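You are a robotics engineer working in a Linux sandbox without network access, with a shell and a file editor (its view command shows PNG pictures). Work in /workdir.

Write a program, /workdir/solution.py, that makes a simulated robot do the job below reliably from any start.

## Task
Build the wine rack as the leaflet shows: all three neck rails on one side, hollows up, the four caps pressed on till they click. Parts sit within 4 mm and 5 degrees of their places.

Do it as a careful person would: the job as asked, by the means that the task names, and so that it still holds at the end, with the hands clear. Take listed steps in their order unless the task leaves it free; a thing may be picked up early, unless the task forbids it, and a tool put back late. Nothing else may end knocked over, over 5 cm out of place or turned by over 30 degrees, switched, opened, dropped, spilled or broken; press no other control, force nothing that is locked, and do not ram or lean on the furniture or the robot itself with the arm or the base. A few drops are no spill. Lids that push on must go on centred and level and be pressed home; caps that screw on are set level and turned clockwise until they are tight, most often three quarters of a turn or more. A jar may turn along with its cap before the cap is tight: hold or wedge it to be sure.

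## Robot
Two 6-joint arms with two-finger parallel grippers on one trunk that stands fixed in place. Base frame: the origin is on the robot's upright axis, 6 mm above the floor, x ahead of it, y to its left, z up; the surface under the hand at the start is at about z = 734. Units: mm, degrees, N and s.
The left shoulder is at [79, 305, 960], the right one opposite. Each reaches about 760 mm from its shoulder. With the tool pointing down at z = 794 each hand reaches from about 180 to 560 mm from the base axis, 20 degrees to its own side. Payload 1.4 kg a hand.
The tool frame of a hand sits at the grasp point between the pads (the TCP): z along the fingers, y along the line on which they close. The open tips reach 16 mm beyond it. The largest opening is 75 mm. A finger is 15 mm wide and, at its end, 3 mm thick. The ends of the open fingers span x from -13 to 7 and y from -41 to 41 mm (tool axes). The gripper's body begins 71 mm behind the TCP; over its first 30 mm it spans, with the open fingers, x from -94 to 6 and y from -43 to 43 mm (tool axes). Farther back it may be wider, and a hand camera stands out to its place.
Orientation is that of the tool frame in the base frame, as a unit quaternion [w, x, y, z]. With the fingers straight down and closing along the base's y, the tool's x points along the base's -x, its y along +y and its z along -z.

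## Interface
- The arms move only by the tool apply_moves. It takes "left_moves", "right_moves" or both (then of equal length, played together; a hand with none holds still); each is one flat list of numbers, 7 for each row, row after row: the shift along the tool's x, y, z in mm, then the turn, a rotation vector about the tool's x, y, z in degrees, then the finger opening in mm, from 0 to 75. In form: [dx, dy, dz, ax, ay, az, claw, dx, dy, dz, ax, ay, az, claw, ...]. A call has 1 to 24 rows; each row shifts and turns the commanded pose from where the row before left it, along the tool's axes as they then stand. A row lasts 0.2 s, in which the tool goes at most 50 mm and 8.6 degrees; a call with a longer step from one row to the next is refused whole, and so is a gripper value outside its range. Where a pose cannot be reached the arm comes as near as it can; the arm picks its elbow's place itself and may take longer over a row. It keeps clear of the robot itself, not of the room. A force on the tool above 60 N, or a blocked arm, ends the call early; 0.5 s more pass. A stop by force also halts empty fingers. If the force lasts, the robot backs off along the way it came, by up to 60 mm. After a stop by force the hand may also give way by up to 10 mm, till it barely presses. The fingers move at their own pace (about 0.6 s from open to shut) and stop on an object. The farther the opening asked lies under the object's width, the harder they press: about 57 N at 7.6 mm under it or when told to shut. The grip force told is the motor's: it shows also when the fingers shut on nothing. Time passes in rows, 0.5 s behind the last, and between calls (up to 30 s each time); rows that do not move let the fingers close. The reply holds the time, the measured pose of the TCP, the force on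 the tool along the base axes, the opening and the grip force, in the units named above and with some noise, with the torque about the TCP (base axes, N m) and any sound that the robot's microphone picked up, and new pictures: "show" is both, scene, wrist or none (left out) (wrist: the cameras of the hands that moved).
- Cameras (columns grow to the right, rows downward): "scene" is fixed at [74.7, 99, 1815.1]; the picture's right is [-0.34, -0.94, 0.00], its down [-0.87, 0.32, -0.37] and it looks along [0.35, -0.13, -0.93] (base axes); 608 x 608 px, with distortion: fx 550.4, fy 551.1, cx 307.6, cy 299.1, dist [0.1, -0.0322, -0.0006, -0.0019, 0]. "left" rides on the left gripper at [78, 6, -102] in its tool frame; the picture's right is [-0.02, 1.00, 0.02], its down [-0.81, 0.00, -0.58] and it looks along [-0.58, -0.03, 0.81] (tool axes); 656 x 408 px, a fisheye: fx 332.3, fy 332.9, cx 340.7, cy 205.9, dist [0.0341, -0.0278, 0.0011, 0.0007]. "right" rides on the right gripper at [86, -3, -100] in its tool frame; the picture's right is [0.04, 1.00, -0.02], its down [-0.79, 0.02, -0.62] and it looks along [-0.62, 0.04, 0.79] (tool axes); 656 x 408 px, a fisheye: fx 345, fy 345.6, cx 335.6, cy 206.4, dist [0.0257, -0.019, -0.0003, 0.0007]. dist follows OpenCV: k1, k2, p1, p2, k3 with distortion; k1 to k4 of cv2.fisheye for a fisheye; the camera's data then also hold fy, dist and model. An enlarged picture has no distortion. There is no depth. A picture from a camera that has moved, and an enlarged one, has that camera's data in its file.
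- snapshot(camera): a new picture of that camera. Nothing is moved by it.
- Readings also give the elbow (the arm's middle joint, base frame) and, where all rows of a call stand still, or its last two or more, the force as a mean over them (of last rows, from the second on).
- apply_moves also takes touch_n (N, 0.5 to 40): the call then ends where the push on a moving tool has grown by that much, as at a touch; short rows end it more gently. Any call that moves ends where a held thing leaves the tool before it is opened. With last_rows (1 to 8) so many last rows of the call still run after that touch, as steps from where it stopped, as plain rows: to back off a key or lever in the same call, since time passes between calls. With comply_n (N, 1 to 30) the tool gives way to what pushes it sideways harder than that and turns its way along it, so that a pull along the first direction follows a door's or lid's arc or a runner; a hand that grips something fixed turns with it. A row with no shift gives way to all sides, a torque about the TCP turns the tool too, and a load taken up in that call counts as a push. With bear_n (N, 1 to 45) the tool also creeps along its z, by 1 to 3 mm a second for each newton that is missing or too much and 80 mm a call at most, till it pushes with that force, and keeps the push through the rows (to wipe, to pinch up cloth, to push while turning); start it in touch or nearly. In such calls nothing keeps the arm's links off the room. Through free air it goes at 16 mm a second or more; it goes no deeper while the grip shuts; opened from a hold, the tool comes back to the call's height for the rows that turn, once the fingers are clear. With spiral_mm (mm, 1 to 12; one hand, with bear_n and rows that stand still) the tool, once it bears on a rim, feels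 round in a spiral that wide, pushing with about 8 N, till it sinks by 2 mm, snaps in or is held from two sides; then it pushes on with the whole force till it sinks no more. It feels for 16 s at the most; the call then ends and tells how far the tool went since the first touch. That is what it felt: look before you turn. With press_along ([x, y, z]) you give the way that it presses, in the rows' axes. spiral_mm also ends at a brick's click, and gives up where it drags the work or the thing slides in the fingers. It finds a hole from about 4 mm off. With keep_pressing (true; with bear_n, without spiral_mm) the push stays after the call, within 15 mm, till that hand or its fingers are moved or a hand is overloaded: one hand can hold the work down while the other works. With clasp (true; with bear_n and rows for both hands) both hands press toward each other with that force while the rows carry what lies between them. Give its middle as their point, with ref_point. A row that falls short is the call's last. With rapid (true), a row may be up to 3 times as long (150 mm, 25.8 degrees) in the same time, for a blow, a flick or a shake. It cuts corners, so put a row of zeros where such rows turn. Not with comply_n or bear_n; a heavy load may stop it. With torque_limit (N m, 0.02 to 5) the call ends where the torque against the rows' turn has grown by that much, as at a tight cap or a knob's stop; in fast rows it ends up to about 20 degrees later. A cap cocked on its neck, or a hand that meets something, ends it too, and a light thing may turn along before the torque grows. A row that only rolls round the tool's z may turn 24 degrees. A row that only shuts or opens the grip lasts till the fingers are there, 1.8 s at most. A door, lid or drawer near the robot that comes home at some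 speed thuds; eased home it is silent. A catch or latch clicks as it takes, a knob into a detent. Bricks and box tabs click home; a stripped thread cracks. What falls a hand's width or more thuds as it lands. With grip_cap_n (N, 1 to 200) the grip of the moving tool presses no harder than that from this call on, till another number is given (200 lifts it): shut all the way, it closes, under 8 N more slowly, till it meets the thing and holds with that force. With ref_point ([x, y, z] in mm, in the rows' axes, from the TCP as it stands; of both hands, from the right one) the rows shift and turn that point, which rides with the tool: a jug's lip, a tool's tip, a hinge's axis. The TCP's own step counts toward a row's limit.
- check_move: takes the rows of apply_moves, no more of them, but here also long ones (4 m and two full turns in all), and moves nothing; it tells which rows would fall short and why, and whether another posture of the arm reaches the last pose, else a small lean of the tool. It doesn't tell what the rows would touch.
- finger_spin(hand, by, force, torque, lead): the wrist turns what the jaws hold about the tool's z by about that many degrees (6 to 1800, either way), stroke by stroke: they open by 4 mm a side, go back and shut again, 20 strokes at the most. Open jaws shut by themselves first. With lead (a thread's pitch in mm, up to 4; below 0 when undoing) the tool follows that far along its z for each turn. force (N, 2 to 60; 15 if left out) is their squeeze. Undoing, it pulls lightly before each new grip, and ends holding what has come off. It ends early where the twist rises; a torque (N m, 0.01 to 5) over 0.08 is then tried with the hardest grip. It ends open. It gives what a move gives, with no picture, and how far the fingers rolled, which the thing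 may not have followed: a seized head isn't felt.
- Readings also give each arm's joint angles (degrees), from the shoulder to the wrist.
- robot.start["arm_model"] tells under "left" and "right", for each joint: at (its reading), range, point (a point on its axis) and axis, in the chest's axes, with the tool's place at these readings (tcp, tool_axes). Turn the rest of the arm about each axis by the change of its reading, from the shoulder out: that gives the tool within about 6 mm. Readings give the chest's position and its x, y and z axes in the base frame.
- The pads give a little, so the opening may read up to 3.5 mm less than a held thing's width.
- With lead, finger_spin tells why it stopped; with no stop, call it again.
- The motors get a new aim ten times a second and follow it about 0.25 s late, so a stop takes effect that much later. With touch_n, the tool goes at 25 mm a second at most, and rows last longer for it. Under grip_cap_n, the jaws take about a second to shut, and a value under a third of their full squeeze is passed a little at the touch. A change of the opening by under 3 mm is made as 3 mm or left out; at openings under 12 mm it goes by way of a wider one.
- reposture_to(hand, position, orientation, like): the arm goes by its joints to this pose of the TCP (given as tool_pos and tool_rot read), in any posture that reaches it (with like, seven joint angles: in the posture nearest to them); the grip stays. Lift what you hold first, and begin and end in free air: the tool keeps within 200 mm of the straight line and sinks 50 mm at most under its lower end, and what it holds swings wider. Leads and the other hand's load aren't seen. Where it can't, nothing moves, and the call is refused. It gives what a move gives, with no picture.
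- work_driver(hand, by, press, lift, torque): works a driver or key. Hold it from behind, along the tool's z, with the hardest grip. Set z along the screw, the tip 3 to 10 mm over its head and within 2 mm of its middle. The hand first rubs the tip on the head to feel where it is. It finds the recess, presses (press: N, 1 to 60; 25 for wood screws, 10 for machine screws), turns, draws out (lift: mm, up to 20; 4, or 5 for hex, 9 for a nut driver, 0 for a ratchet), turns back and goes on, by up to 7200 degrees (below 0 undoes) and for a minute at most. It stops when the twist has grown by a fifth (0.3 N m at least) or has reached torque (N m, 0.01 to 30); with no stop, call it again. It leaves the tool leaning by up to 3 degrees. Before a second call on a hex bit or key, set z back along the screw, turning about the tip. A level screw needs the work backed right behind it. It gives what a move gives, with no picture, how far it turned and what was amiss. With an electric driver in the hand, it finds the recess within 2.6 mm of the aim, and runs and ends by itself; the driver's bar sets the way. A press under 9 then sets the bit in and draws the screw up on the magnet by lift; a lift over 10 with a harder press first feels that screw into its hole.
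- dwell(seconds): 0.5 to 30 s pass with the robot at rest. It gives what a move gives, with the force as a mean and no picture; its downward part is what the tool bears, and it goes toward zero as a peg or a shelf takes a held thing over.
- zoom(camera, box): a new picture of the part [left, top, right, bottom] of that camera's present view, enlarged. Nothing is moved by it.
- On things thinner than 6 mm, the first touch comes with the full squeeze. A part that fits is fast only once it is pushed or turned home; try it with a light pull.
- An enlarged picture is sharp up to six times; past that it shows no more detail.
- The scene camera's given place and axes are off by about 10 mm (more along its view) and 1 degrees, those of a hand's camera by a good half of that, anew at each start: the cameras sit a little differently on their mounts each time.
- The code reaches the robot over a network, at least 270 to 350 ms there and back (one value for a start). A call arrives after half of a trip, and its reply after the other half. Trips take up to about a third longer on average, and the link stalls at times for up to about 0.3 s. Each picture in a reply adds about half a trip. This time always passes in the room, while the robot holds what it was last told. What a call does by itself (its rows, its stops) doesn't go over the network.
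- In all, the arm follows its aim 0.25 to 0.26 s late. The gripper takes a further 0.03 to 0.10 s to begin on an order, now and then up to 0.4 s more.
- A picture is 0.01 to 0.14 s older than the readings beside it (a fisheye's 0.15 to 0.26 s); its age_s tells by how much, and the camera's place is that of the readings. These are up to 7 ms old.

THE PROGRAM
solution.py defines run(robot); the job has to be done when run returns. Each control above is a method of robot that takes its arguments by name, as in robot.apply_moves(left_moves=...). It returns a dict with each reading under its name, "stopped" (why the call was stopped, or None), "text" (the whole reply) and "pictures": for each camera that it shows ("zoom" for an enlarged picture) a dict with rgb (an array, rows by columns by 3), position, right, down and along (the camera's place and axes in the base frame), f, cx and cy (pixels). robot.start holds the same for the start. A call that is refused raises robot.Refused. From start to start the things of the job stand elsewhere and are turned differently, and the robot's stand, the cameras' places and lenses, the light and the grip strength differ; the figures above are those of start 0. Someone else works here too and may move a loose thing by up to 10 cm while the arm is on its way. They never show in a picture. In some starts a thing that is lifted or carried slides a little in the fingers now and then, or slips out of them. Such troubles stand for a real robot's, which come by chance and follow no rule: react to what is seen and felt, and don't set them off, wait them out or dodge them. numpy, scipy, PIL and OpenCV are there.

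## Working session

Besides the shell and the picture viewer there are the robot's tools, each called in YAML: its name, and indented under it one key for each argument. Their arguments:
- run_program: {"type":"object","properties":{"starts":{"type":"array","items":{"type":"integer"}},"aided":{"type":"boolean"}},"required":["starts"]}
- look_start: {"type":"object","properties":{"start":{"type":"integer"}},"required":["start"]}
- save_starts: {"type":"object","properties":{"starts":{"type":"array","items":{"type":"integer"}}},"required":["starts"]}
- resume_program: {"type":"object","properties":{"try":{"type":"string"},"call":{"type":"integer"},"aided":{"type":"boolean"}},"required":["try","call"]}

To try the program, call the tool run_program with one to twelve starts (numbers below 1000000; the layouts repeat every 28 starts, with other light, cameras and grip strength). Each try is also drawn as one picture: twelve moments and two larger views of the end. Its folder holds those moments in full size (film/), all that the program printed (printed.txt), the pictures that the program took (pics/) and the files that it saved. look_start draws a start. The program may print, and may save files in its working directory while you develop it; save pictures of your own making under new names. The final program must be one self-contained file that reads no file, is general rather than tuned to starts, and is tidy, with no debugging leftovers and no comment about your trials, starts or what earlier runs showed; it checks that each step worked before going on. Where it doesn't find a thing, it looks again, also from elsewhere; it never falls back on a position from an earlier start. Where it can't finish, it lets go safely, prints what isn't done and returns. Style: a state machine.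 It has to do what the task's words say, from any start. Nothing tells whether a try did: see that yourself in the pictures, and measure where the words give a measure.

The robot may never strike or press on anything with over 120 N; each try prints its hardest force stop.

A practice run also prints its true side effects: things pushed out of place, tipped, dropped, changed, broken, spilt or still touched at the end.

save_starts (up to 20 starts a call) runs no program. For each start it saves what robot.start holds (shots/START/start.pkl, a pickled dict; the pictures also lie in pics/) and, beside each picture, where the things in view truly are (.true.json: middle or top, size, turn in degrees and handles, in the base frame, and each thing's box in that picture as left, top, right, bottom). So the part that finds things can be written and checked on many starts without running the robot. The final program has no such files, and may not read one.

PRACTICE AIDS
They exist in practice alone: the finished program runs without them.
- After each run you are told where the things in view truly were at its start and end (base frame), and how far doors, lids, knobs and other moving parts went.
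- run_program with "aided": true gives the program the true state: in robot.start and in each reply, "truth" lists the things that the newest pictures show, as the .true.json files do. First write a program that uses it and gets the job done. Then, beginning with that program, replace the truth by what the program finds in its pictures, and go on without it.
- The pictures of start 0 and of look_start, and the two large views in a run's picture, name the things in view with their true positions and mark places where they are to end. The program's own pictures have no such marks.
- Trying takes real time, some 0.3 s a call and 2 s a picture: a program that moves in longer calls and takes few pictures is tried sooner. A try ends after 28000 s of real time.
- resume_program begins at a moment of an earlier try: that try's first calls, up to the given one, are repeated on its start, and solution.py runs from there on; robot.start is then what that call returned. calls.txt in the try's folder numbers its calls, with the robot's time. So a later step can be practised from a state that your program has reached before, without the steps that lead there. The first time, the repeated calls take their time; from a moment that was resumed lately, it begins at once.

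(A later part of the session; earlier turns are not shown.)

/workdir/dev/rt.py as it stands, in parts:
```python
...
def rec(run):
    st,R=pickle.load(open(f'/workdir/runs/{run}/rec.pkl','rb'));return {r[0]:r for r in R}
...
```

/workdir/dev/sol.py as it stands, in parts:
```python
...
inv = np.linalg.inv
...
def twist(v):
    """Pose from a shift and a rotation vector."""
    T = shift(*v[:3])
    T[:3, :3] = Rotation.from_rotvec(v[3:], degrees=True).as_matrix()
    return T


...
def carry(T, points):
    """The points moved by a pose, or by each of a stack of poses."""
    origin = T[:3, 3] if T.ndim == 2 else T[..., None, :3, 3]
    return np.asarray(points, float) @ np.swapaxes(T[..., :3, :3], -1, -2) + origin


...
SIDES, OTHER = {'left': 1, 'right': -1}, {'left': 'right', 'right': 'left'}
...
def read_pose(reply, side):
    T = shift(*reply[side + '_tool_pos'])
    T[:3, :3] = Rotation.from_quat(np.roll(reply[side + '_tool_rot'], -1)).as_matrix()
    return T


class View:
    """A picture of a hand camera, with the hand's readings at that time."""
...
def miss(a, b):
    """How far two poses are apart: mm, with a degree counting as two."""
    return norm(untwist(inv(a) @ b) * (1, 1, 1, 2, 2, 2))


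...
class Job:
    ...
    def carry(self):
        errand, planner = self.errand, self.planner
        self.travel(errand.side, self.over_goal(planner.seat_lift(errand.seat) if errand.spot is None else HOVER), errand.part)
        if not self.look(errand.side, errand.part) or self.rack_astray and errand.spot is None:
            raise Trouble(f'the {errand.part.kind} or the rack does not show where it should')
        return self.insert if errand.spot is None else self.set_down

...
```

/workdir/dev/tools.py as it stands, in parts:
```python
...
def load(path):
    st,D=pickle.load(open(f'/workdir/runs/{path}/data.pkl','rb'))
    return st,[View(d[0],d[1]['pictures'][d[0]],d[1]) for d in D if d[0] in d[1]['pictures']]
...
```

View /workdir/v/a.png

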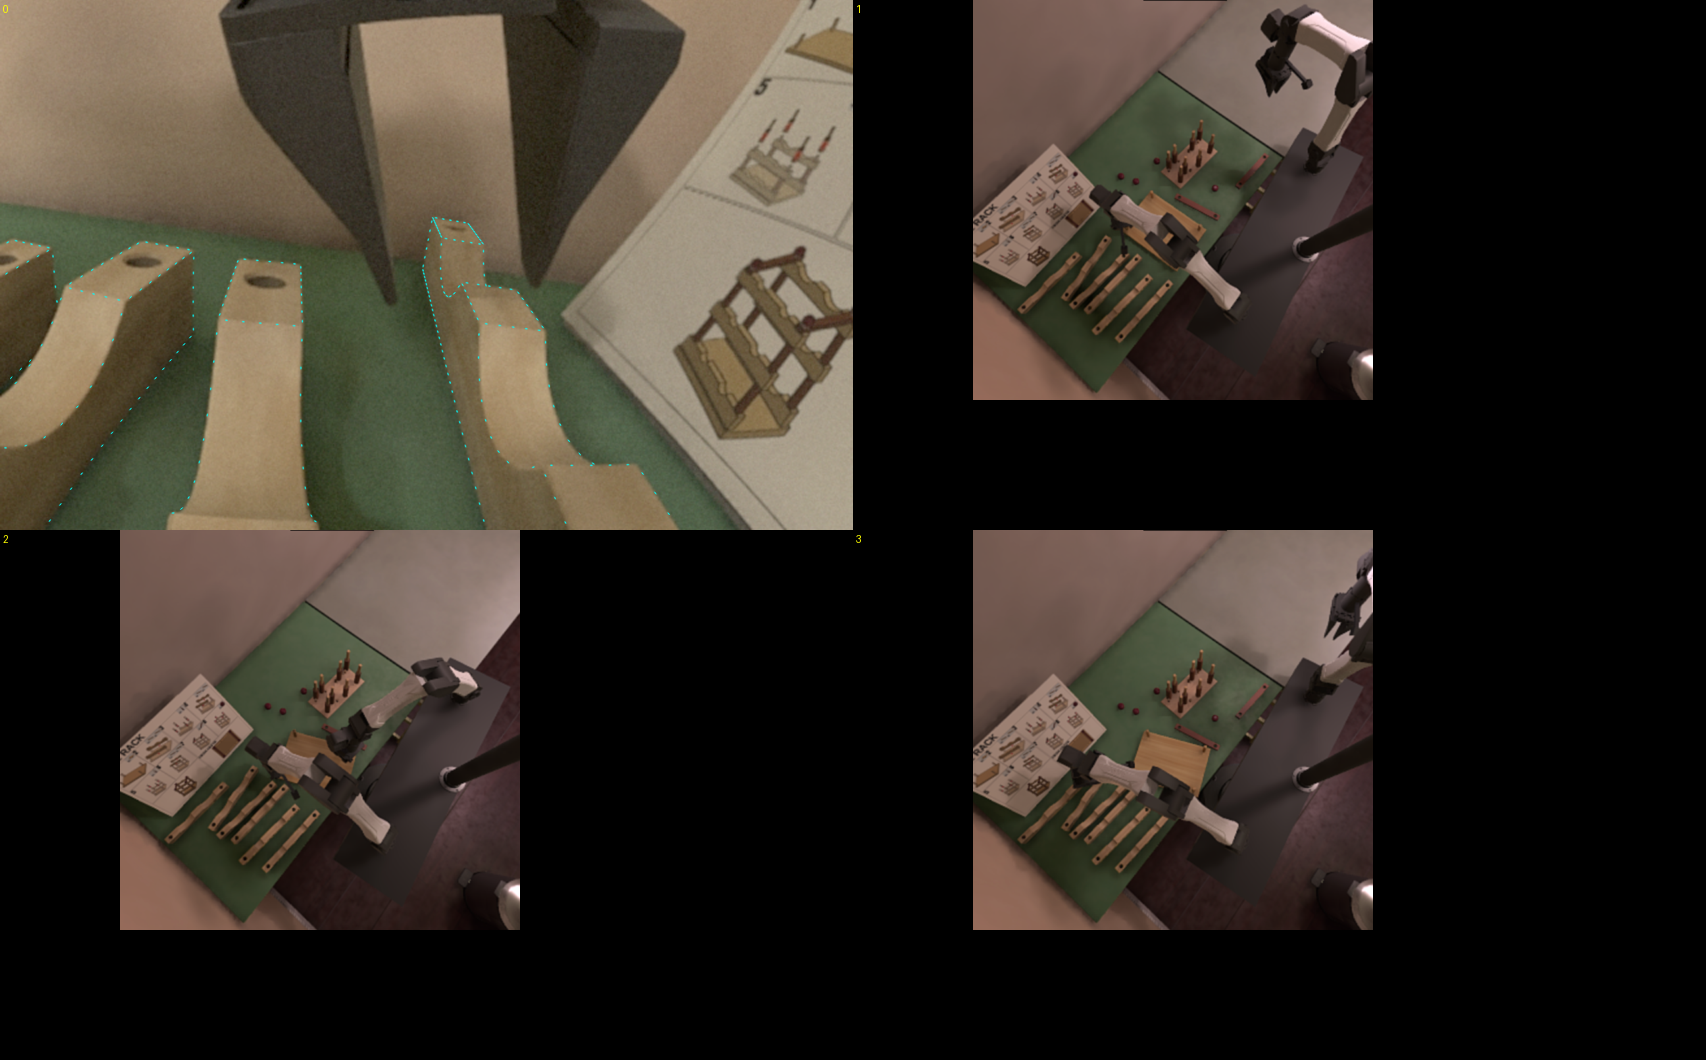

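```bash
cd /workdir/runs; grep -v '^$' 017_start9/printed.txt | awk '/done 14/{f=1} /done 15/{f=0} f' | cut -c1-200 | head -48; grep -h "REACH" 017_start9/printed.txt | cut -c1-150 | head -8
```

```text
CHOOSE #587 done 14 t1557 
REACH #587 done 14 t1564 right cap cost 5 tilt 10 lean 0 at [-0.6 3.5 19.3] from [243.0 -355.7 740.4] to spot [271.6 -179.1 740.4]
  588 l23 gap38.9 F[3.2 -0.7 2.8] 
  589 l22 gap38.9 F[2.1 0.9 1.3] 
  590 r4 gap42.3 F[0.2 0.3 -0.2] grip[-115.6 -146.7 -223.6 -0.9 7.1 -5.4] 
  591 r20 gap42.3 F[-0.2 -0.4 1.8] grip[-113.4 24.4 -144.8 -10.7 -2.4 2.3] 
  592 r19 gap42.3 F[1.7 -1.5 -0.3] grip[-1.9 -2.6 -52.7 0.0 0.3 0.1] 
  593 r2 gap42.3 F[1.4 -1.4 -0.4] grip[-1.9 -2.6 -52.7 0.0 0.3 0.1] 
    see base(0,0.80)[0.9 0.0 0.0 -0.0 0.0 0.1] cap(91,0.54)[0.6 0.1 0.0 -0.0 -0.0 0.1] low: s1.0205
    see base(0,0.80)[0.9 0.0 -0.0 -0.0 0.1 0.1] cap(90,0.54)[0.7 -0.1 -0.0 -0.0 -0.1 -0.1] low: s1.0205
    see base(0,0.80)[1.0 0.1 -0.0 -0.1 0.1 0.1] cap(91,0.57)[0.7 -0.2 -0.1 -0.0 -0.1 -2.0] low: s1.0205
    see base(0,0.80)[1.0 0.1 -0.0 -0.1 0.1 0.1] cap(91,0.57)[0.7 -0.2 -0.1 -0.0 -0.1 -2.0] low: s1.0205
CHOOSE #593 done 14 t1584 
SEARCH #593 done 14 t1584 
  594 r22 gap42.3 F[-1.4 1.8 -1.4] 
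  595 r4 gap75.1 F[-0.4 -0.5 -1.3] 
  596 r2 gap75.1 F[-0.4 -0.6 -1.4] 
    see base(151,0.87)[1.3 0.3 0.2 -0.0 -0.0 0.0] low: s1.0205
  597 r13 gap75.1 F[-1.0 -0.2 -0.8] 
  598 r2 gap75.1 F[0.0 -0.5 -0.3] 
    see base(1679,0.85)[0.4 1.4 -0.1 0.0 -0.0 0.4] low: s1.0205
CHOOSE #598 done 14 t1596 
REACH #598 done 14 t1596 right side tie cost 2 tilt 35 lean 0 at [-7.1 0.0 19.0] from [518.2 -470.5 740.4] to seat [301.0 142.7 1005.7]
  599 r4 gap38.0 F[0.0 -0.5 -0.0] grip[98.5 68.2 -346.3 -4.2 35.0 -14.0] 
  600 r13 gap38.0 F[1.4 0.2 1.2] grip[26.9 41.6 -166.8 -2.6 15.3 -5.2] 
  601 r13 gap38.0 F[-2.5 1.4 1.2] grip[1.3 -3.3 -53.1 0.1 0.2 -0.0] 
  602 r2 gap38.0 F[-2.7 1.3 0.8] grip[1.3 -3.3 -53.1 0.1 0.2 -0.0] 
    see base(0,0.80)[-0.7 -0.1 -0.4 0.0 0.0 -0.1] side tie(418,0.98)[-0.3 -1.1 -0.3 -0.0 0.0 -0.1] low: s1.0206
GRASP #602 done 14 t1605 
  603 r3 gap38.0 F[-3.8 1.1 1.0] grip[-0.4 -0.6 -49.2 -0.1 0.4 -0.2] 
  604 r4 gap38.0 F[-3.3 0.6 1.8] grip[-0.2 0.4 -30.7 -0.2 -0.2 0.2] 
  605 r5 gap38.0 F[-3.9 1.3 1.6] grip[-0.1 0.0 -4.6 0.2 -0.3 -0.1] 
  606 r3 gap38.0 F[-4.0 1.6 2.0] grip[-1.8 -0.3 0.1 0.2 -0.1 0.1] 
  607 r3 gap38.0 F[2.0 -0.7 0.2] grip[1.0 -0.5 0.2 0.1 0.1 0.1] 
  608 r4 gap21.5 F[-1.1 0.4 1.2] grip[1.1 -0.7 0.4 0.1 0.1 0.1] 
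  609 r4 gap21.5 F[2.6 -1.3 -3.6] goal[-203.1 -617.8 -255.6 -0.0 0.0 -52.6] 
  610 r2 gap21.5 F[2.6 -1.3 -1.7] goal[-203.1 -617.8 -255.6 -0.0 0.0 -52.6] 
    see base(0,0.80)[1.0 0.3 0.0 0.0 -0.0 0.1] side tie(383,0.85)[0.4 0.1 -0.3 -0.1 0.0 0.1] low: s1.0205
CARRY #610 done 14 t1616 
  611 r22 gap21.5 F[4.2 0.1 -0.5] goal[-19.8 -422.9 16.4 -4.0 -12.5 -23.9] 
  612 r22 gap21.5 F[-4.7 -4.5 -5.4] goal[15.0 -195.2 86.8 0.8 -9.9 -8.0] 
  613 r22 gap21.5 F[-2.5 -6.2 -4.3] goal[-2.1 -0.9 36.6 0.4 0.2 0.3] 
  614 r2 gap21.5 F[-1.7 -4.7 -3.5] goal[-2.1 -0.9 36.6 0.4 0.2 0.3] 
    see base(1018,0.92)[-0.4 -0.2 -0.5 -0.1 -0.0 -0.2] side tie(381,0.99)[0.0 0.0 -0.1 -0.2 0.2 -0.2] low: s1.0205
INSERT #614 done 14 t1641 
  615 r3 gap21.5 F[2.0 3.6 2.8] goal[-0.3 -0.8 30.1 -0.5 0.6 -0.1] 
  616 r3 gap21.5 F[3.2 6.0 3.4] goal[0.8 0.2 25.9 0.0 -0.2 -0.0] 
  617 r3 gap21.5 F[-0.5 -2.6 -2.8] goal[0.5 0.8 28.0 0.0 -0.4 0.0] 
REACH #37 done 0 t113 right side tie cost 1 tilt 10 lean 0 at [-3.4 0.0 19.3] from [347.8 -84.6 744.5] to spot [517.0 -470.9 744.5]
REACH #90 done 0 t241 left bottle rail cost 11 tilt 19 lean -16 at [-5.0 0.5 22.1] from [657.8 319.4 740.8] to spot [260.5 -127.1 740.8]
REACH #113 done 0 t300 left cap cost 5 tilt 40 lean 0 at [-6.9 2.5 18.6] from [620.7 5.4 740.9] to spot [589.2 170.7 740.9]
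REACH #132 done 0 t335 left neck rail cost 3 tilt 0 lean 0 at [-4.2 0.0 23.4] from [376.8 378.0 740.5] to seat [435.7 102.6 758.9]
REACH #161 done 1 t388 right side tie cost 14 tilt -5 lean 0 at [0.8 -0.0 18.9] from [572.7 -323.2 740.2] to spot [227.1 -230.3 740.2]
REACH #187 done 1 t441 right bottle rail cost 3 tilt 0 lean 0 at [4.2 -0.0 23.4] from [260.1 -126.0 740.0] to seat [307.6 3.2 758.4]
REACH #213 done 2 t493 right upright cost 2 tilt 35 lean 0 at [-4.8 -1.8 93.9] from [448.9 -142.4 748.5] to seat [366.6 192.9 793.0]
REACH #239 done 3 t554 right upright cost 1 tilt 25 lean 0 at [-4.8 -1.7 94.9] from [489.1 -174.6 748.3] to seat [506.4 11.5 792.9]
```

```bash
cd /workdir/runs; for r in 017_start9 017_start12 023_start9; do grep -v '^$' $r/printed.txt | awk '/^PRESS/{if(r!="023_start9")exit} 1' r=$r | grep -E "^    see" | grep -v "low: s[01]\.[0-9]*$" | cut -c1-200; grep -c "^    see" $r/printed.txt; done; cd ../dev; python - <<'EOF'
from rt import *
for run in ('017_start9','017_start12','017_start4'):
    st,R=pickle.load(open(f'/workdir/runs/{run}/rec.pkl','rb'))
    cmd={s:read_pose(st,s) for s in SIDES};L=[]
    for n,name,kw,r in R:
        if r['stopped'] or n>672: break
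        for s in SIDES:
            if s+'_moves' in kw:
                rows=np.reshape(kw[s+'_moves'],(-1,7))
                for row in rows: cmd[s]=cmd[s]@twist(row[:6])
                L.append((miss(cmd[s],read_pose(r,s)),n,np.abs(rows[-1,:6]).sum()>1e-6))
    L=np.array(L);print(run,np.percentile(L[:,0],[50,90,99]),[(int(n),round(m,1),int(mv)) for m,n,mv in L if m>6.5])
EOF
```

```text
    see base(765,0.84)[-0.6 -1.7 0.3 -0.0 0.1 0.7] low: u7(175,0.18) u8(143,0.15) u11(167,0.12) u12(84,0.18) u14(62,0.12) s1.0201
    see base(525,0.96)[0.2 1.9 -0.3 0.2 -0.0 0.2] bottle rail(353,0.59)[-0.7 0.2 -3.1 0.2 -0.1 -0.2] low: u13(177,0.42) s1.0201
    see base(525,0.96)[0.0 1.8 -0.3 0.2 -0.0 0.2] bottle rail(377,0.71)[-0.2 0.1 -3.5 0.1 0.0 -0.4] low: u13(177,0.42) s1.0201
    see base(448,0.86)[0.2 -0.5 0.6 -0.0 -0.0 -0.1] upright(219,0.97)[-0.3 0.6 -0.2 0.4 0.1 -0.0] low: b6(64,0.48) s1.0209
    see base(899,0.89)[0.7 0.4 -0.2 -0.0 0.0 0.1] upright(352,0.98)[-0.1 0.8 -0.1 -0.0 -0.0 0.1] low: b6(157,0.49) s1.0210
    see base(1778,0.81)[1.4 0.1 -0.1 0.0 0.0 0.2] upright(232,0.98)[0.1 0.0 -0.0 0.0 0.0 0.0] low: s15(124,0.43) s1.0209
    see base(1730,0.83)[-1.1 -0.4 0.1 0.0 -0.0 -0.1] upright(428,0.92)[0.1 0.2 0.1 0.0 0.0 -0.2] low: s15(132,0.45) s1.0209
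    see base(0,0.80)[-0.0 -0.0 0.0 0.0 -0.0 -0.0] cap(101,0.35)[0.1 0.1 1.3 0.1 0.0 -0.0] low: c18(101,0.35) s1.0204
227
    see base(426,0.96)[0.6 -0.1 -0.0 0.1 -0.2 0.1] cap(93,0.48)[0.1 0.1 0.1 0.0 -0.0 -0.0] low: c20(93,0.48) s0.9680
85
28
017_start9 [2.88 4.39 5.59] []
017_start12 [1.91 2.98 4.84] []
017_start4 [  1.99  40.35 122.31] [(55, np.float64(10.9), 0), (72, np.float64(24.0), 0), (73, np.float64(44.9), 0), (74, np.float64(62.4), 0), (75, np.float64(76.3), 0), (76, np.float64(89.3), 0), (77, np.float64(90.5), 0), (78, np.float64(102.0), 0), (79, np.float64(111.1), 0), (80, np.float64(116.6), 0), (81, np.float64(122.5), 0), (82, np.float64(127.0), 0), (83, np.float64(86.2), 0), (84, np.float64(12.0), 0), (86, np.float64(29.7), 0)]
```

```bash
cd /workdir/dev; python - <<'EOF'
import pickle,numpy as np,glob
from sol import *
out=[]
for n in list(range(31))+[42,56,57,58,70,1001,1002,1003,1004]:
    st=pickle.load(open(f'/workdir/shots/{n}/start.pkl','rb'))
    for s in SIDES:
        v=View(s,st['pictures'][s],st);m=inv(v.reading)@v.pose
        a=v.centre/v.focal
        if v.fisheye is None:a=np.arctan(a)
        tip=carry(inv(m),(5,0,16))
        out.append([*np.degrees(a),np.degrees(np.arctan2(tip[1],tip[2])),v.focal[0],*v.size,*m[:3,3]])
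out=np.array(out);np.set_printoptions(suppress=True,precision=0);print(out.min(0),np.median(out,0),out.max(0))
EOF
```

```text
[  49.   30.  -12.  323.  656.  408.   74.  -17. -106.] [  54.   33.   -5.  353.  656.  408.   82.   -2. -102.] [ 59.  38.   2. 378. 656. 408.  89.  14. -98.]
```

```bash
cd /workdir && wc -l src/* && cat src/00_head.py src/10_geometry.py src/20_shapes.py
```

```text
   19 src/00_head.py
  146 src/10_geometry.py
  174 src/20_shapes.py
  116 src/30_view.py
  337 src/40_world.py
  197 src/50_find.py
  388 src/60_plan.py
   97 src/70_arms.py
  305 src/80_job.py
 1779 total
"""Builds the wine rack of the leaflet with two soft arms and their hand cameras.

Outlines of the parts are fitted to the hand cameras' pictures. One Kalman filter holds
the places of all parts together with the errors of the arms' own readings, so every
picture sharpens both. A state machine (Job) works through the leaflet part by part.
Units are mm, degrees and N; poses are 4 x 4 matrices in the robot's base frame.
"""
import copy
import itertools
from collections import Counter
from dataclasses import dataclass
from functools import cached_property

import cv2
import numpy as np
from scipy import ndimage
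from scipy.optimize import linear_sum_assignment
from scipy.sparse.csgraph import dijkstra
from scipy.spatial.transform import Rotation
# ---------------------------------------------------------------- rigid motions

X, Y, Z = np.eye(3)
RAD = np.pi / 180
inv = np.linalg.inv


def norm(v):
    return np.linalg.norm(v, axis=-1)


def unit(v):
    return v / (norm(v)[..., None] + 1e-12)


def wrap(angle):
    return (angle + 180) % 360 - 180


def shift(x=0., y=0., z=0.):
    """Translation; arrays give a stack of poses."""
    p = np.stack(np.broadcast_arrays(x, y, z), -1)
    T = np.tile(np.eye(4), p.shape[:-1] + (1, 1))
    T[..., :3, 3] = p
    return T


def turn(axis, angle):
    """Rotation about 'x', 'y' or 'z'; an array of angles gives a stack of poses."""
    i, j = {'x': (1, 2), 'y': (2, 0), 'z': (0, 1)}[axis]
    c, s = np.cos(np.radians(angle)), np.sin(np.radians(angle))
    T = np.tile(np.eye(4), np.shape(angle) + (1, 1))
    T[..., i, i], T[..., i, j], T[..., j, i], T[..., j, j] = c, -s, s, c
    return T


def twist(v):
    """Pose from a shift and a rotation vector."""
    T = shift(*v[:3])
    T[:3, :3] = Rotation.from_rotvec(v[3:], degrees=True).as_matrix()
    return T


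def untwist(T):
    return np.r_[T[:3, 3], Rotation.from_matrix(T[:3, :3]).as_rotvec(degrees=True)]


def carry(T, points):
    """The points moved by a pose, or by each of a stack of poses."""
    origin = T[:3, 3] if T.ndim == 2 else T[..., None, :3, 3]
    return np.asarray(points, float) @ np.swapaxes(T[..., :3, :3], -1, -2) + origin


def between(a, b, step):
    """Poses on the straight way from a (left out) to b, at most step mm or step / 5 degrees apart."""
    motion = untwist(inv(a) @ b)
    n = int(max(norm(motion[:3]), 5 * norm(motion[3:])) / step) + 1
    return [a @ twist(motion * (i + 1) / n) for i in range(n)]


def heading(T):
    return np.degrees(np.arctan2(T[..., 1, 0], T[..., 0, 0]))


def scaled(T, scale):
    return shift(*(scale - 1) * T[:3, 3]) @ T


def adjoint(T):
    """Maps a small motion in the frame T (mm, degrees) to a screw of the base frame."""
    R, A = T[:3, :3], np.zeros((6, 6))
    A[:3, :3], A[3:, 3:] = R, R * RAD
    A[:3, 3:] = np.cross(T[:3, 3], R.T).T * RAD
    return A


def grid(*axes):
    """All combinations of the given values, as one flat array for each axis."""
    return [a.ravel() for a in np.meshgrid(*axes, indexing='ij')]


def in_batches(function, items, size):
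    """Applies a function to an array bit by bit, which saves memory."""
    return np.concatenate([[]] + [function(items[i:i + size]) for i in range(0, len(items), size)])


# ---------------------------------------------------------------- arm kinematics

SIDES, OTHER = {'left': 1, 'right': -1}, {'left': 'right', 'right': 'left'}
FOOT = {side: np.array([60., 300 * sign, 960]) for side, sign in SIDES.items()}
SHOULDER, UPPER_ARM, FOREARM, CRANK, WRIST = 20., 264., 252.24, 13.76, 74.
TOOL = np.array([44., 0, 166.3])
JOINT_LOW = np.array([-148., -88, 27, -88, -88, -118])
JOINT_HIGH = np.array([148., 118, 175, 88, 88, 118])
LINK_WEIGHTS = np.array([13.7, 9.8, 4.9, 9.8])
JOINT_TRAVEL = np.array([7, 7, 6, 4, 3, 2])     # about how many mm a degree of each joint moves the hand


def joints_for(side, T):
    """Joint angles that put the tool at T; NaN where the arm is too short."""
    wrist = T[..., :3, 3] - T[..., :3, :3] @ TOOL - FOOT[side]
    azimuth = np.degrees(np.arctan2(wrist[..., 1], wrist[..., 0]))
    L = turn('z', -azimuth) @ T
    pitch = np.arctan2(L[..., 0, 2], L[..., 2, 2]) % (2 * np.pi)
    c, s = np.cos(pitch), np.sin(pitch)
    sway = np.arcsin(np.clip(L[..., 1, 2], -1, 1))
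    roll = np.arctan2(s * L[..., 2, 1] - c * L[..., 0, 1], c * L[..., 0, 0] - s * L[..., 2, 0])
    r, z = norm(wrist[..., :2]) - SHOULDER - WRIST * s, wrist[..., 2] - WRIST * c
    cosine = (r * r + z * z - UPPER_ARM ** 2 - FOREARM ** 2) / (2 * UPPER_ARM * FOREARM)
    bend = np.arccos(np.where(np.abs(cosine) <= 1, cosine, np.nan))
    lift = np.arctan2(r, z) - np.arctan2(FOREARM * np.sin(bend), UPPER_ARM + FOREARM * np.cos(bend))
    elbow = bend + CRANK * RAD
    return np.degrees(np.stack([azimuth * RAD, lift, elbow, pitch - lift - elbow, -sway, roll], -1))


def links_at(side, q):
    """The frames of the six joints and of the tool for the joint angles q."""
    q = np.moveaxis(q, -1, 0)
    steps = [shift(*FOOT[side]) @ turn('z', q[0]), shift(SHOULDER) @ turn('y', q[1]),
             shift(z=UPPER_ARM) @ turn('y', q[2] - CRANK), shift(z=FOREARM) @ turn('y', q[3] + CRANK),
             shift(z=WRIST) @ turn('x', q[4]), turn('z', q[5]), shift(*TOOL)]
    return list(itertools.accumulate(steps, np.matmul))


def joint_axes(links):
    """A point on the axis of each joint, and the directions of these axes."""
    return (np.array([T[..., :3, 3] for T in links[:6]]),
            np.array([T[..., :3, i] for T, i in zip(links, (2, 1, 1, 1, 0, 2))]))


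def weight_torques(side, q):
    """What the arm's own weight puts on joints 2 to 5, in N m."""
    points, axes = joint_axes(links_at(side, q))
    masses = np.array([points[1:3].mean(0), points[2:4].mean(0), points[4], points[4] + 60 * axes[5]])
    levers = [np.cross(masses[j - 1:] - points[j], axes[j])[..., 2] / 1000 for j in range(1, 5)]
    return np.stack([np.tensordot(LINK_WEIGHTS[j:], lever, 1) for j, lever in enumerate(levers)], -1)


def joint_room(q):
    """Degrees left to the nearest joint limit; negative if out of reach."""
    return np.nan_to_num(np.minimum(q - JOINT_LOW, JOINT_HIGH - q).min(-1), nan=-90)


def tool_pose(x, y, z, yaw=0., tilt=0.):
    """Fingers down, the camera looking toward yaw, then the tips swung that way by tilt."""
    return shift(x, y, z) @ turn('z', yaw) @ turn('y', 180 - tilt)
# ---------------------------------------------------------------- shapes
# An edge is sampled in short pieces: [middle, direction times length, normal, normal].
# The normals are those of the two faces that meet there, times the faces' widths.

def straight_edge(a, b, normal_1, normal_2, step=6):
    a, b = np.asarray(a, float), np.asarray(b, float)
    n = max(1, round(norm(b - a) / step))
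    return [[a + (i + .5) / n * (b - a), (b - a) / n, normal_1, normal_2] for i in range(n)]


def round_edge(centre, radius, normal_1, normal_2, n=18):
    """A level circle; its normals are given as (outward, upward)."""
    spokes = turn('z', np.arange(n) * 360 / n)[:, :3, 0]
    return [[centre + radius * u, np.cross(Z, u) * 2 * np.pi * radius / n,
             normal_1[0] * u + normal_1[1] * Z, normal_2[0] * u + normal_2[1] * Z] for u in spokes]


def outside(excess):
    """Signed distance to a box, from a point's excess over it along each axis."""
    return norm(np.maximum(excess, 0)) + np.minimum(excess.max(-1), 0)


class Bar:
    """A flat-bottomed solid along x whose top follows the heights zs."""

    def __init__(self, xs, zs, width):
        self.xs, self.zs = np.array(xs, float), np.array(zs, float)
        self.low = np.array([xs[0], -width / 2, 0])
        self.high = np.array([xs[-1], width / 2, max(zs)])
        corners = np.c_[np.r_[xs[0], xs, xs[-1]], np.zeros(len(xs) + 2), np.r_[0, zs, 0]]
        sides = np.roll(corners, -1, 0) - corners
        normals, half = np.cross(sides, Y), width / 2 * Y
        self.edges = []
        for i, (corner, side, normal) in enumerate(zip(corners, sides, normals)):
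            for out in (half, -half):
                self.edges += straight_edge(corner + out, corner + side + out,
                                            unit(normal) * width, unit(out) * min(zs))
            if unit(normal) @ unit(normals[i - 1]) < .85:
                self.edges += straight_edge(corner - half, corner + half, unit(normal) * min(zs),
                                            unit(normals[i - 1]) * min(zs), 4 + width / 100)

    def hides(self, points, rays, reach):
        a, b = (self.low - points) / rays, (self.high - points) / rays
        enter = np.maximum(np.minimum(a, b).max(1), 1)
        leave = np.minimum(np.maximum(a, b).min(1), reach)
        hit = enter < leave
        inner = points[hit, None] + rays[hit, None] * np.linspace(enter[hit], leave[hit], 9).T[..., None]
        hit[hit] = (inner[..., 2] < np.interp(inner[..., 0], self.xs, self.zs)).any(1)
        return hit

    def distance(self, points):
        return outside(np.maximum(self.low - points, points - self.high))


class Rod:
    """An upright round solid with a profile of (radius, height) that narrows at the top.

    A small crease says that its circles show only where they bound it.
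    """

    def __init__(self, profile, x=0, y=0, crease=1., facets=24):
        self.axis, profile = np.array([x, y, 0.]), np.array(profile, float)
        self.bottom, (self.radius, self.shoulder), self.top = profile[0, 1], profile[-2], profile[-1, 1]
        sides = np.diff(profile, axis=0)
        normals = np.vstack([[0, -20], np.c_[sides[:, 1], -sides[:, 0]], [0, profile[-1, 0]]])
        self.edges = []
        for (radius, z), below, above in zip(profile, normals, normals[1:]):
            self.edges += round_edge(self.axis + z * Z, radius, crease * below, crease * above)
        for a, b, normal in zip(profile, profile[1:], unit(normals[1:]) / 100):
            for angle in np.arange(facets) * 360 / facets:
                here, before, after = (np.array([turn('z', angle + k * 180 / facets)[:3, 0], Z])
                                       for k in (0, -1, 1))
                self.edges += straight_edge(self.axis + a @ here, self.axis + b @ here,
                                            normal @ before, normal @ after, 5)

    def hides(self, points, rays, reach):
        points = points - self.axis
        a, b = (self.bottom - points[:, 2]) / rays[:, 2], (self.shoulder - points[:, 2]) / rays[:, 2]
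        enter, leave = np.maximum(np.minimum(a, b), .7), np.minimum(np.maximum(a, b), reach)
        nearest = np.clip(-(points * rays)[:, :2].sum(1) / (rays ** 2)[:, :2].sum(1), enter, leave)
        return (enter < leave) & (norm((points + rays * nearest[:, None])[:, :2]) < .98 * self.radius)

    def distance(self, points):
        z = points[..., 2]
        return outside(np.stack([norm((points - self.axis)[..., :2]) - self.radius,
                                 np.maximum(self.bottom - z, z - self.top)], -1))


class Shape:
    """A part at its nominal size; the origin is the middle of its underside."""

    def __init__(self, size, solids, holes=()):
        self.size, self.solids = np.array(size, float), solids
        self.box = np.transpose(grid((-.5, .5), (-.5, .5), (0, 1))) * size
        rims = [round_edge(np.array([x, 0, size[2] - 1.2]), 6.2, (0, 8), (0, 8)) for x in holes]
        self.edges = np.concatenate([solid.edges for solid in solids] + rims)


PEG_X, PEG_Y, PEG_RADIUS, PEG_LENGTH = 112., 80., 6., 58.
BOARD, RAIL, SLEEVE, TIE, CAP = 18., 34., 70., 12., 22.
CORNERS = [(i * PEG_X, j * PEG_Y) for i in (-1, 1) for j in (-1, 1)]


def peg(foot, x=0, y=0):
    top = foot + PEG_LENGTH
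    return Rod([(PEG_RADIUS, foot), (PEG_RADIUS, top - 1.8), (PEG_RADIUS - 1.8, top)], x, y)


def rail(radius, depth):
    """A rail with two round hollows of this radius and depth."""
    x = radius * np.sin(np.linspace(-1, 1, 11) * np.arccos(1 - depth / radius))
    z = RAIL - depth + radius - np.sqrt(radius ** 2 - x ** 2)
    bar = Bar(np.r_[-130, x - 50, x + 50, 130], np.r_[RAIL, z, z, RAIL], 22)
    return Shape((260, 22, RAIL), [bar], (-PEG_X, PEG_X))


SHAPES = {
    'base': Shape((270, 194, BOARD + PEG_LENGTH), [Bar((-134.5, 134.5), (17.5, 17.5), 193)]
                  + [peg(BOARD, x, y) for x, y in CORNERS]),
    'neck rail': rail(17, 10),
    'bottle rail': rail(40, 16),
    'upright': Shape((22, 22, SLEEVE + PEG_LENGTH),
                     [Rod([(10.9, 0), (10.9, SLEEVE - 1), (9.9, SLEEVE)]), peg(SLEEVE)]),
    'side tie': Shape((194, 22, TIE), [Bar((-97, 97), (TIE, TIE), 22)], (-PEG_Y, PEG_Y)),
    'cap': Shape((26, 26, CAP), [Rod([(10.7, 0), (12.9, 4), (12.9, 15), (6, CAP)], crease=.001)]),
}
RAILS = ('neck rail', 'bottle rail')
BARS, ROUND = (*RAILS, 'side tie'), ('upright', 'cap')
KIT = {'base': 1, 'neck rail': 3, 'bottle rail': 3, 'upright': 8, 'side tie': 2, 'cap': 4}


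@dataclass(eq=False)
class Seat:
    """A place in the rack: its pose in the base's frame, and how far the pegs stand above that."""
    kind: str
    anchor: np.ndarray
    depth: float
    part: object = None


def leaflet():
    """The steps of the leaflet in their order, each a list of seats."""
    steps, stub = [], PEG_LENGTH - RAIL
    for z in BOARD + (RAIL + SLEEVE) * np.arange(3):
        steps.append([Seat(kind, shift(0, y, z), PEG_LENGTH) for kind, y in zip(RAILS, (-PEG_Y, PEG_Y))])
        steps.append([Seat('upright', shift(x, y, z + RAIL), stub) for x, y in CORNERS])
    steps[-1] = [Seat('side tie', shift(x, 0, z + RAIL) @ turn('z', 90), stub) for x in (-PEG_X, PEG_X)]
    return steps + [[Seat('cap', shift(x, y, z + RAIL + TIE), stub - TIE) for x, y in CORNERS]]


# The shelf and the pedestals that the arms stand on.
SHELF, SHELF_PLACE = Bar((-140, 156), (60, 60), 920), np.array([0, 0, 812.])
PEDESTALS = [Rod([(60, 872), (60, 1020)], *foot[:2]) for foot in FOOT.values()]

# Balls that fill the upper arm, the forearm and the wrist: x, y, z and radius in the frame of each link.
ARM_BALLS = {1: [(0, 0, z, 42) for z in (0, 53, 106, 159, 212)],
             2: [(0, 0, 0, 50), (-25, 0, 55, 48), (-18, 0, 110, 40), (-10, 0, 160, 38), (0, 0, 210, 40)],
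             3: [(0, 0, 0, 46), (0, 0, 40, 38), (-62, 0, 50, 38), (-62, 0, 78, 38)]}

# Cross-sections of a finger in the tool frame: z, front x, rear x, thickness.
FINGER = np.array([[16, 6, -5, 3], [-13.8, 6, -32, 8], [-36, 6, -60, 17], [-50, 6, -97, 23], [-90, 6, -97, 26]])


def finger_corners(sign, gap):
    """For each cross-section: inner front, inner rear, outer rear and outer front corner."""
    return np.array([[(x, sign * (gap / 2 + y), z) for x, y in ((front, 0), (rear, 0), (rear, thick), (front, thick))]
                     for z, front, rear, thick in FINGER])


def finger_edges(gap):
    """The edges that bound the fingers as their own camera sees them."""
    lines = np.array([[(5.6, 2.39, 16), (5.72, 7.67, -13.8)], [(5.72, 7.67, -13.8), (5.9, 19.35, -42)],
                      [(-2.9, -.71, 16), (-55.2, 2.47, -42)]]) + gap / 2 * Y
    return np.concatenate([straight_edge(a, b, X, -X, 3)[1:-1] for a, b in np.r_[lines, lines * (1, -1, 1)]])
```

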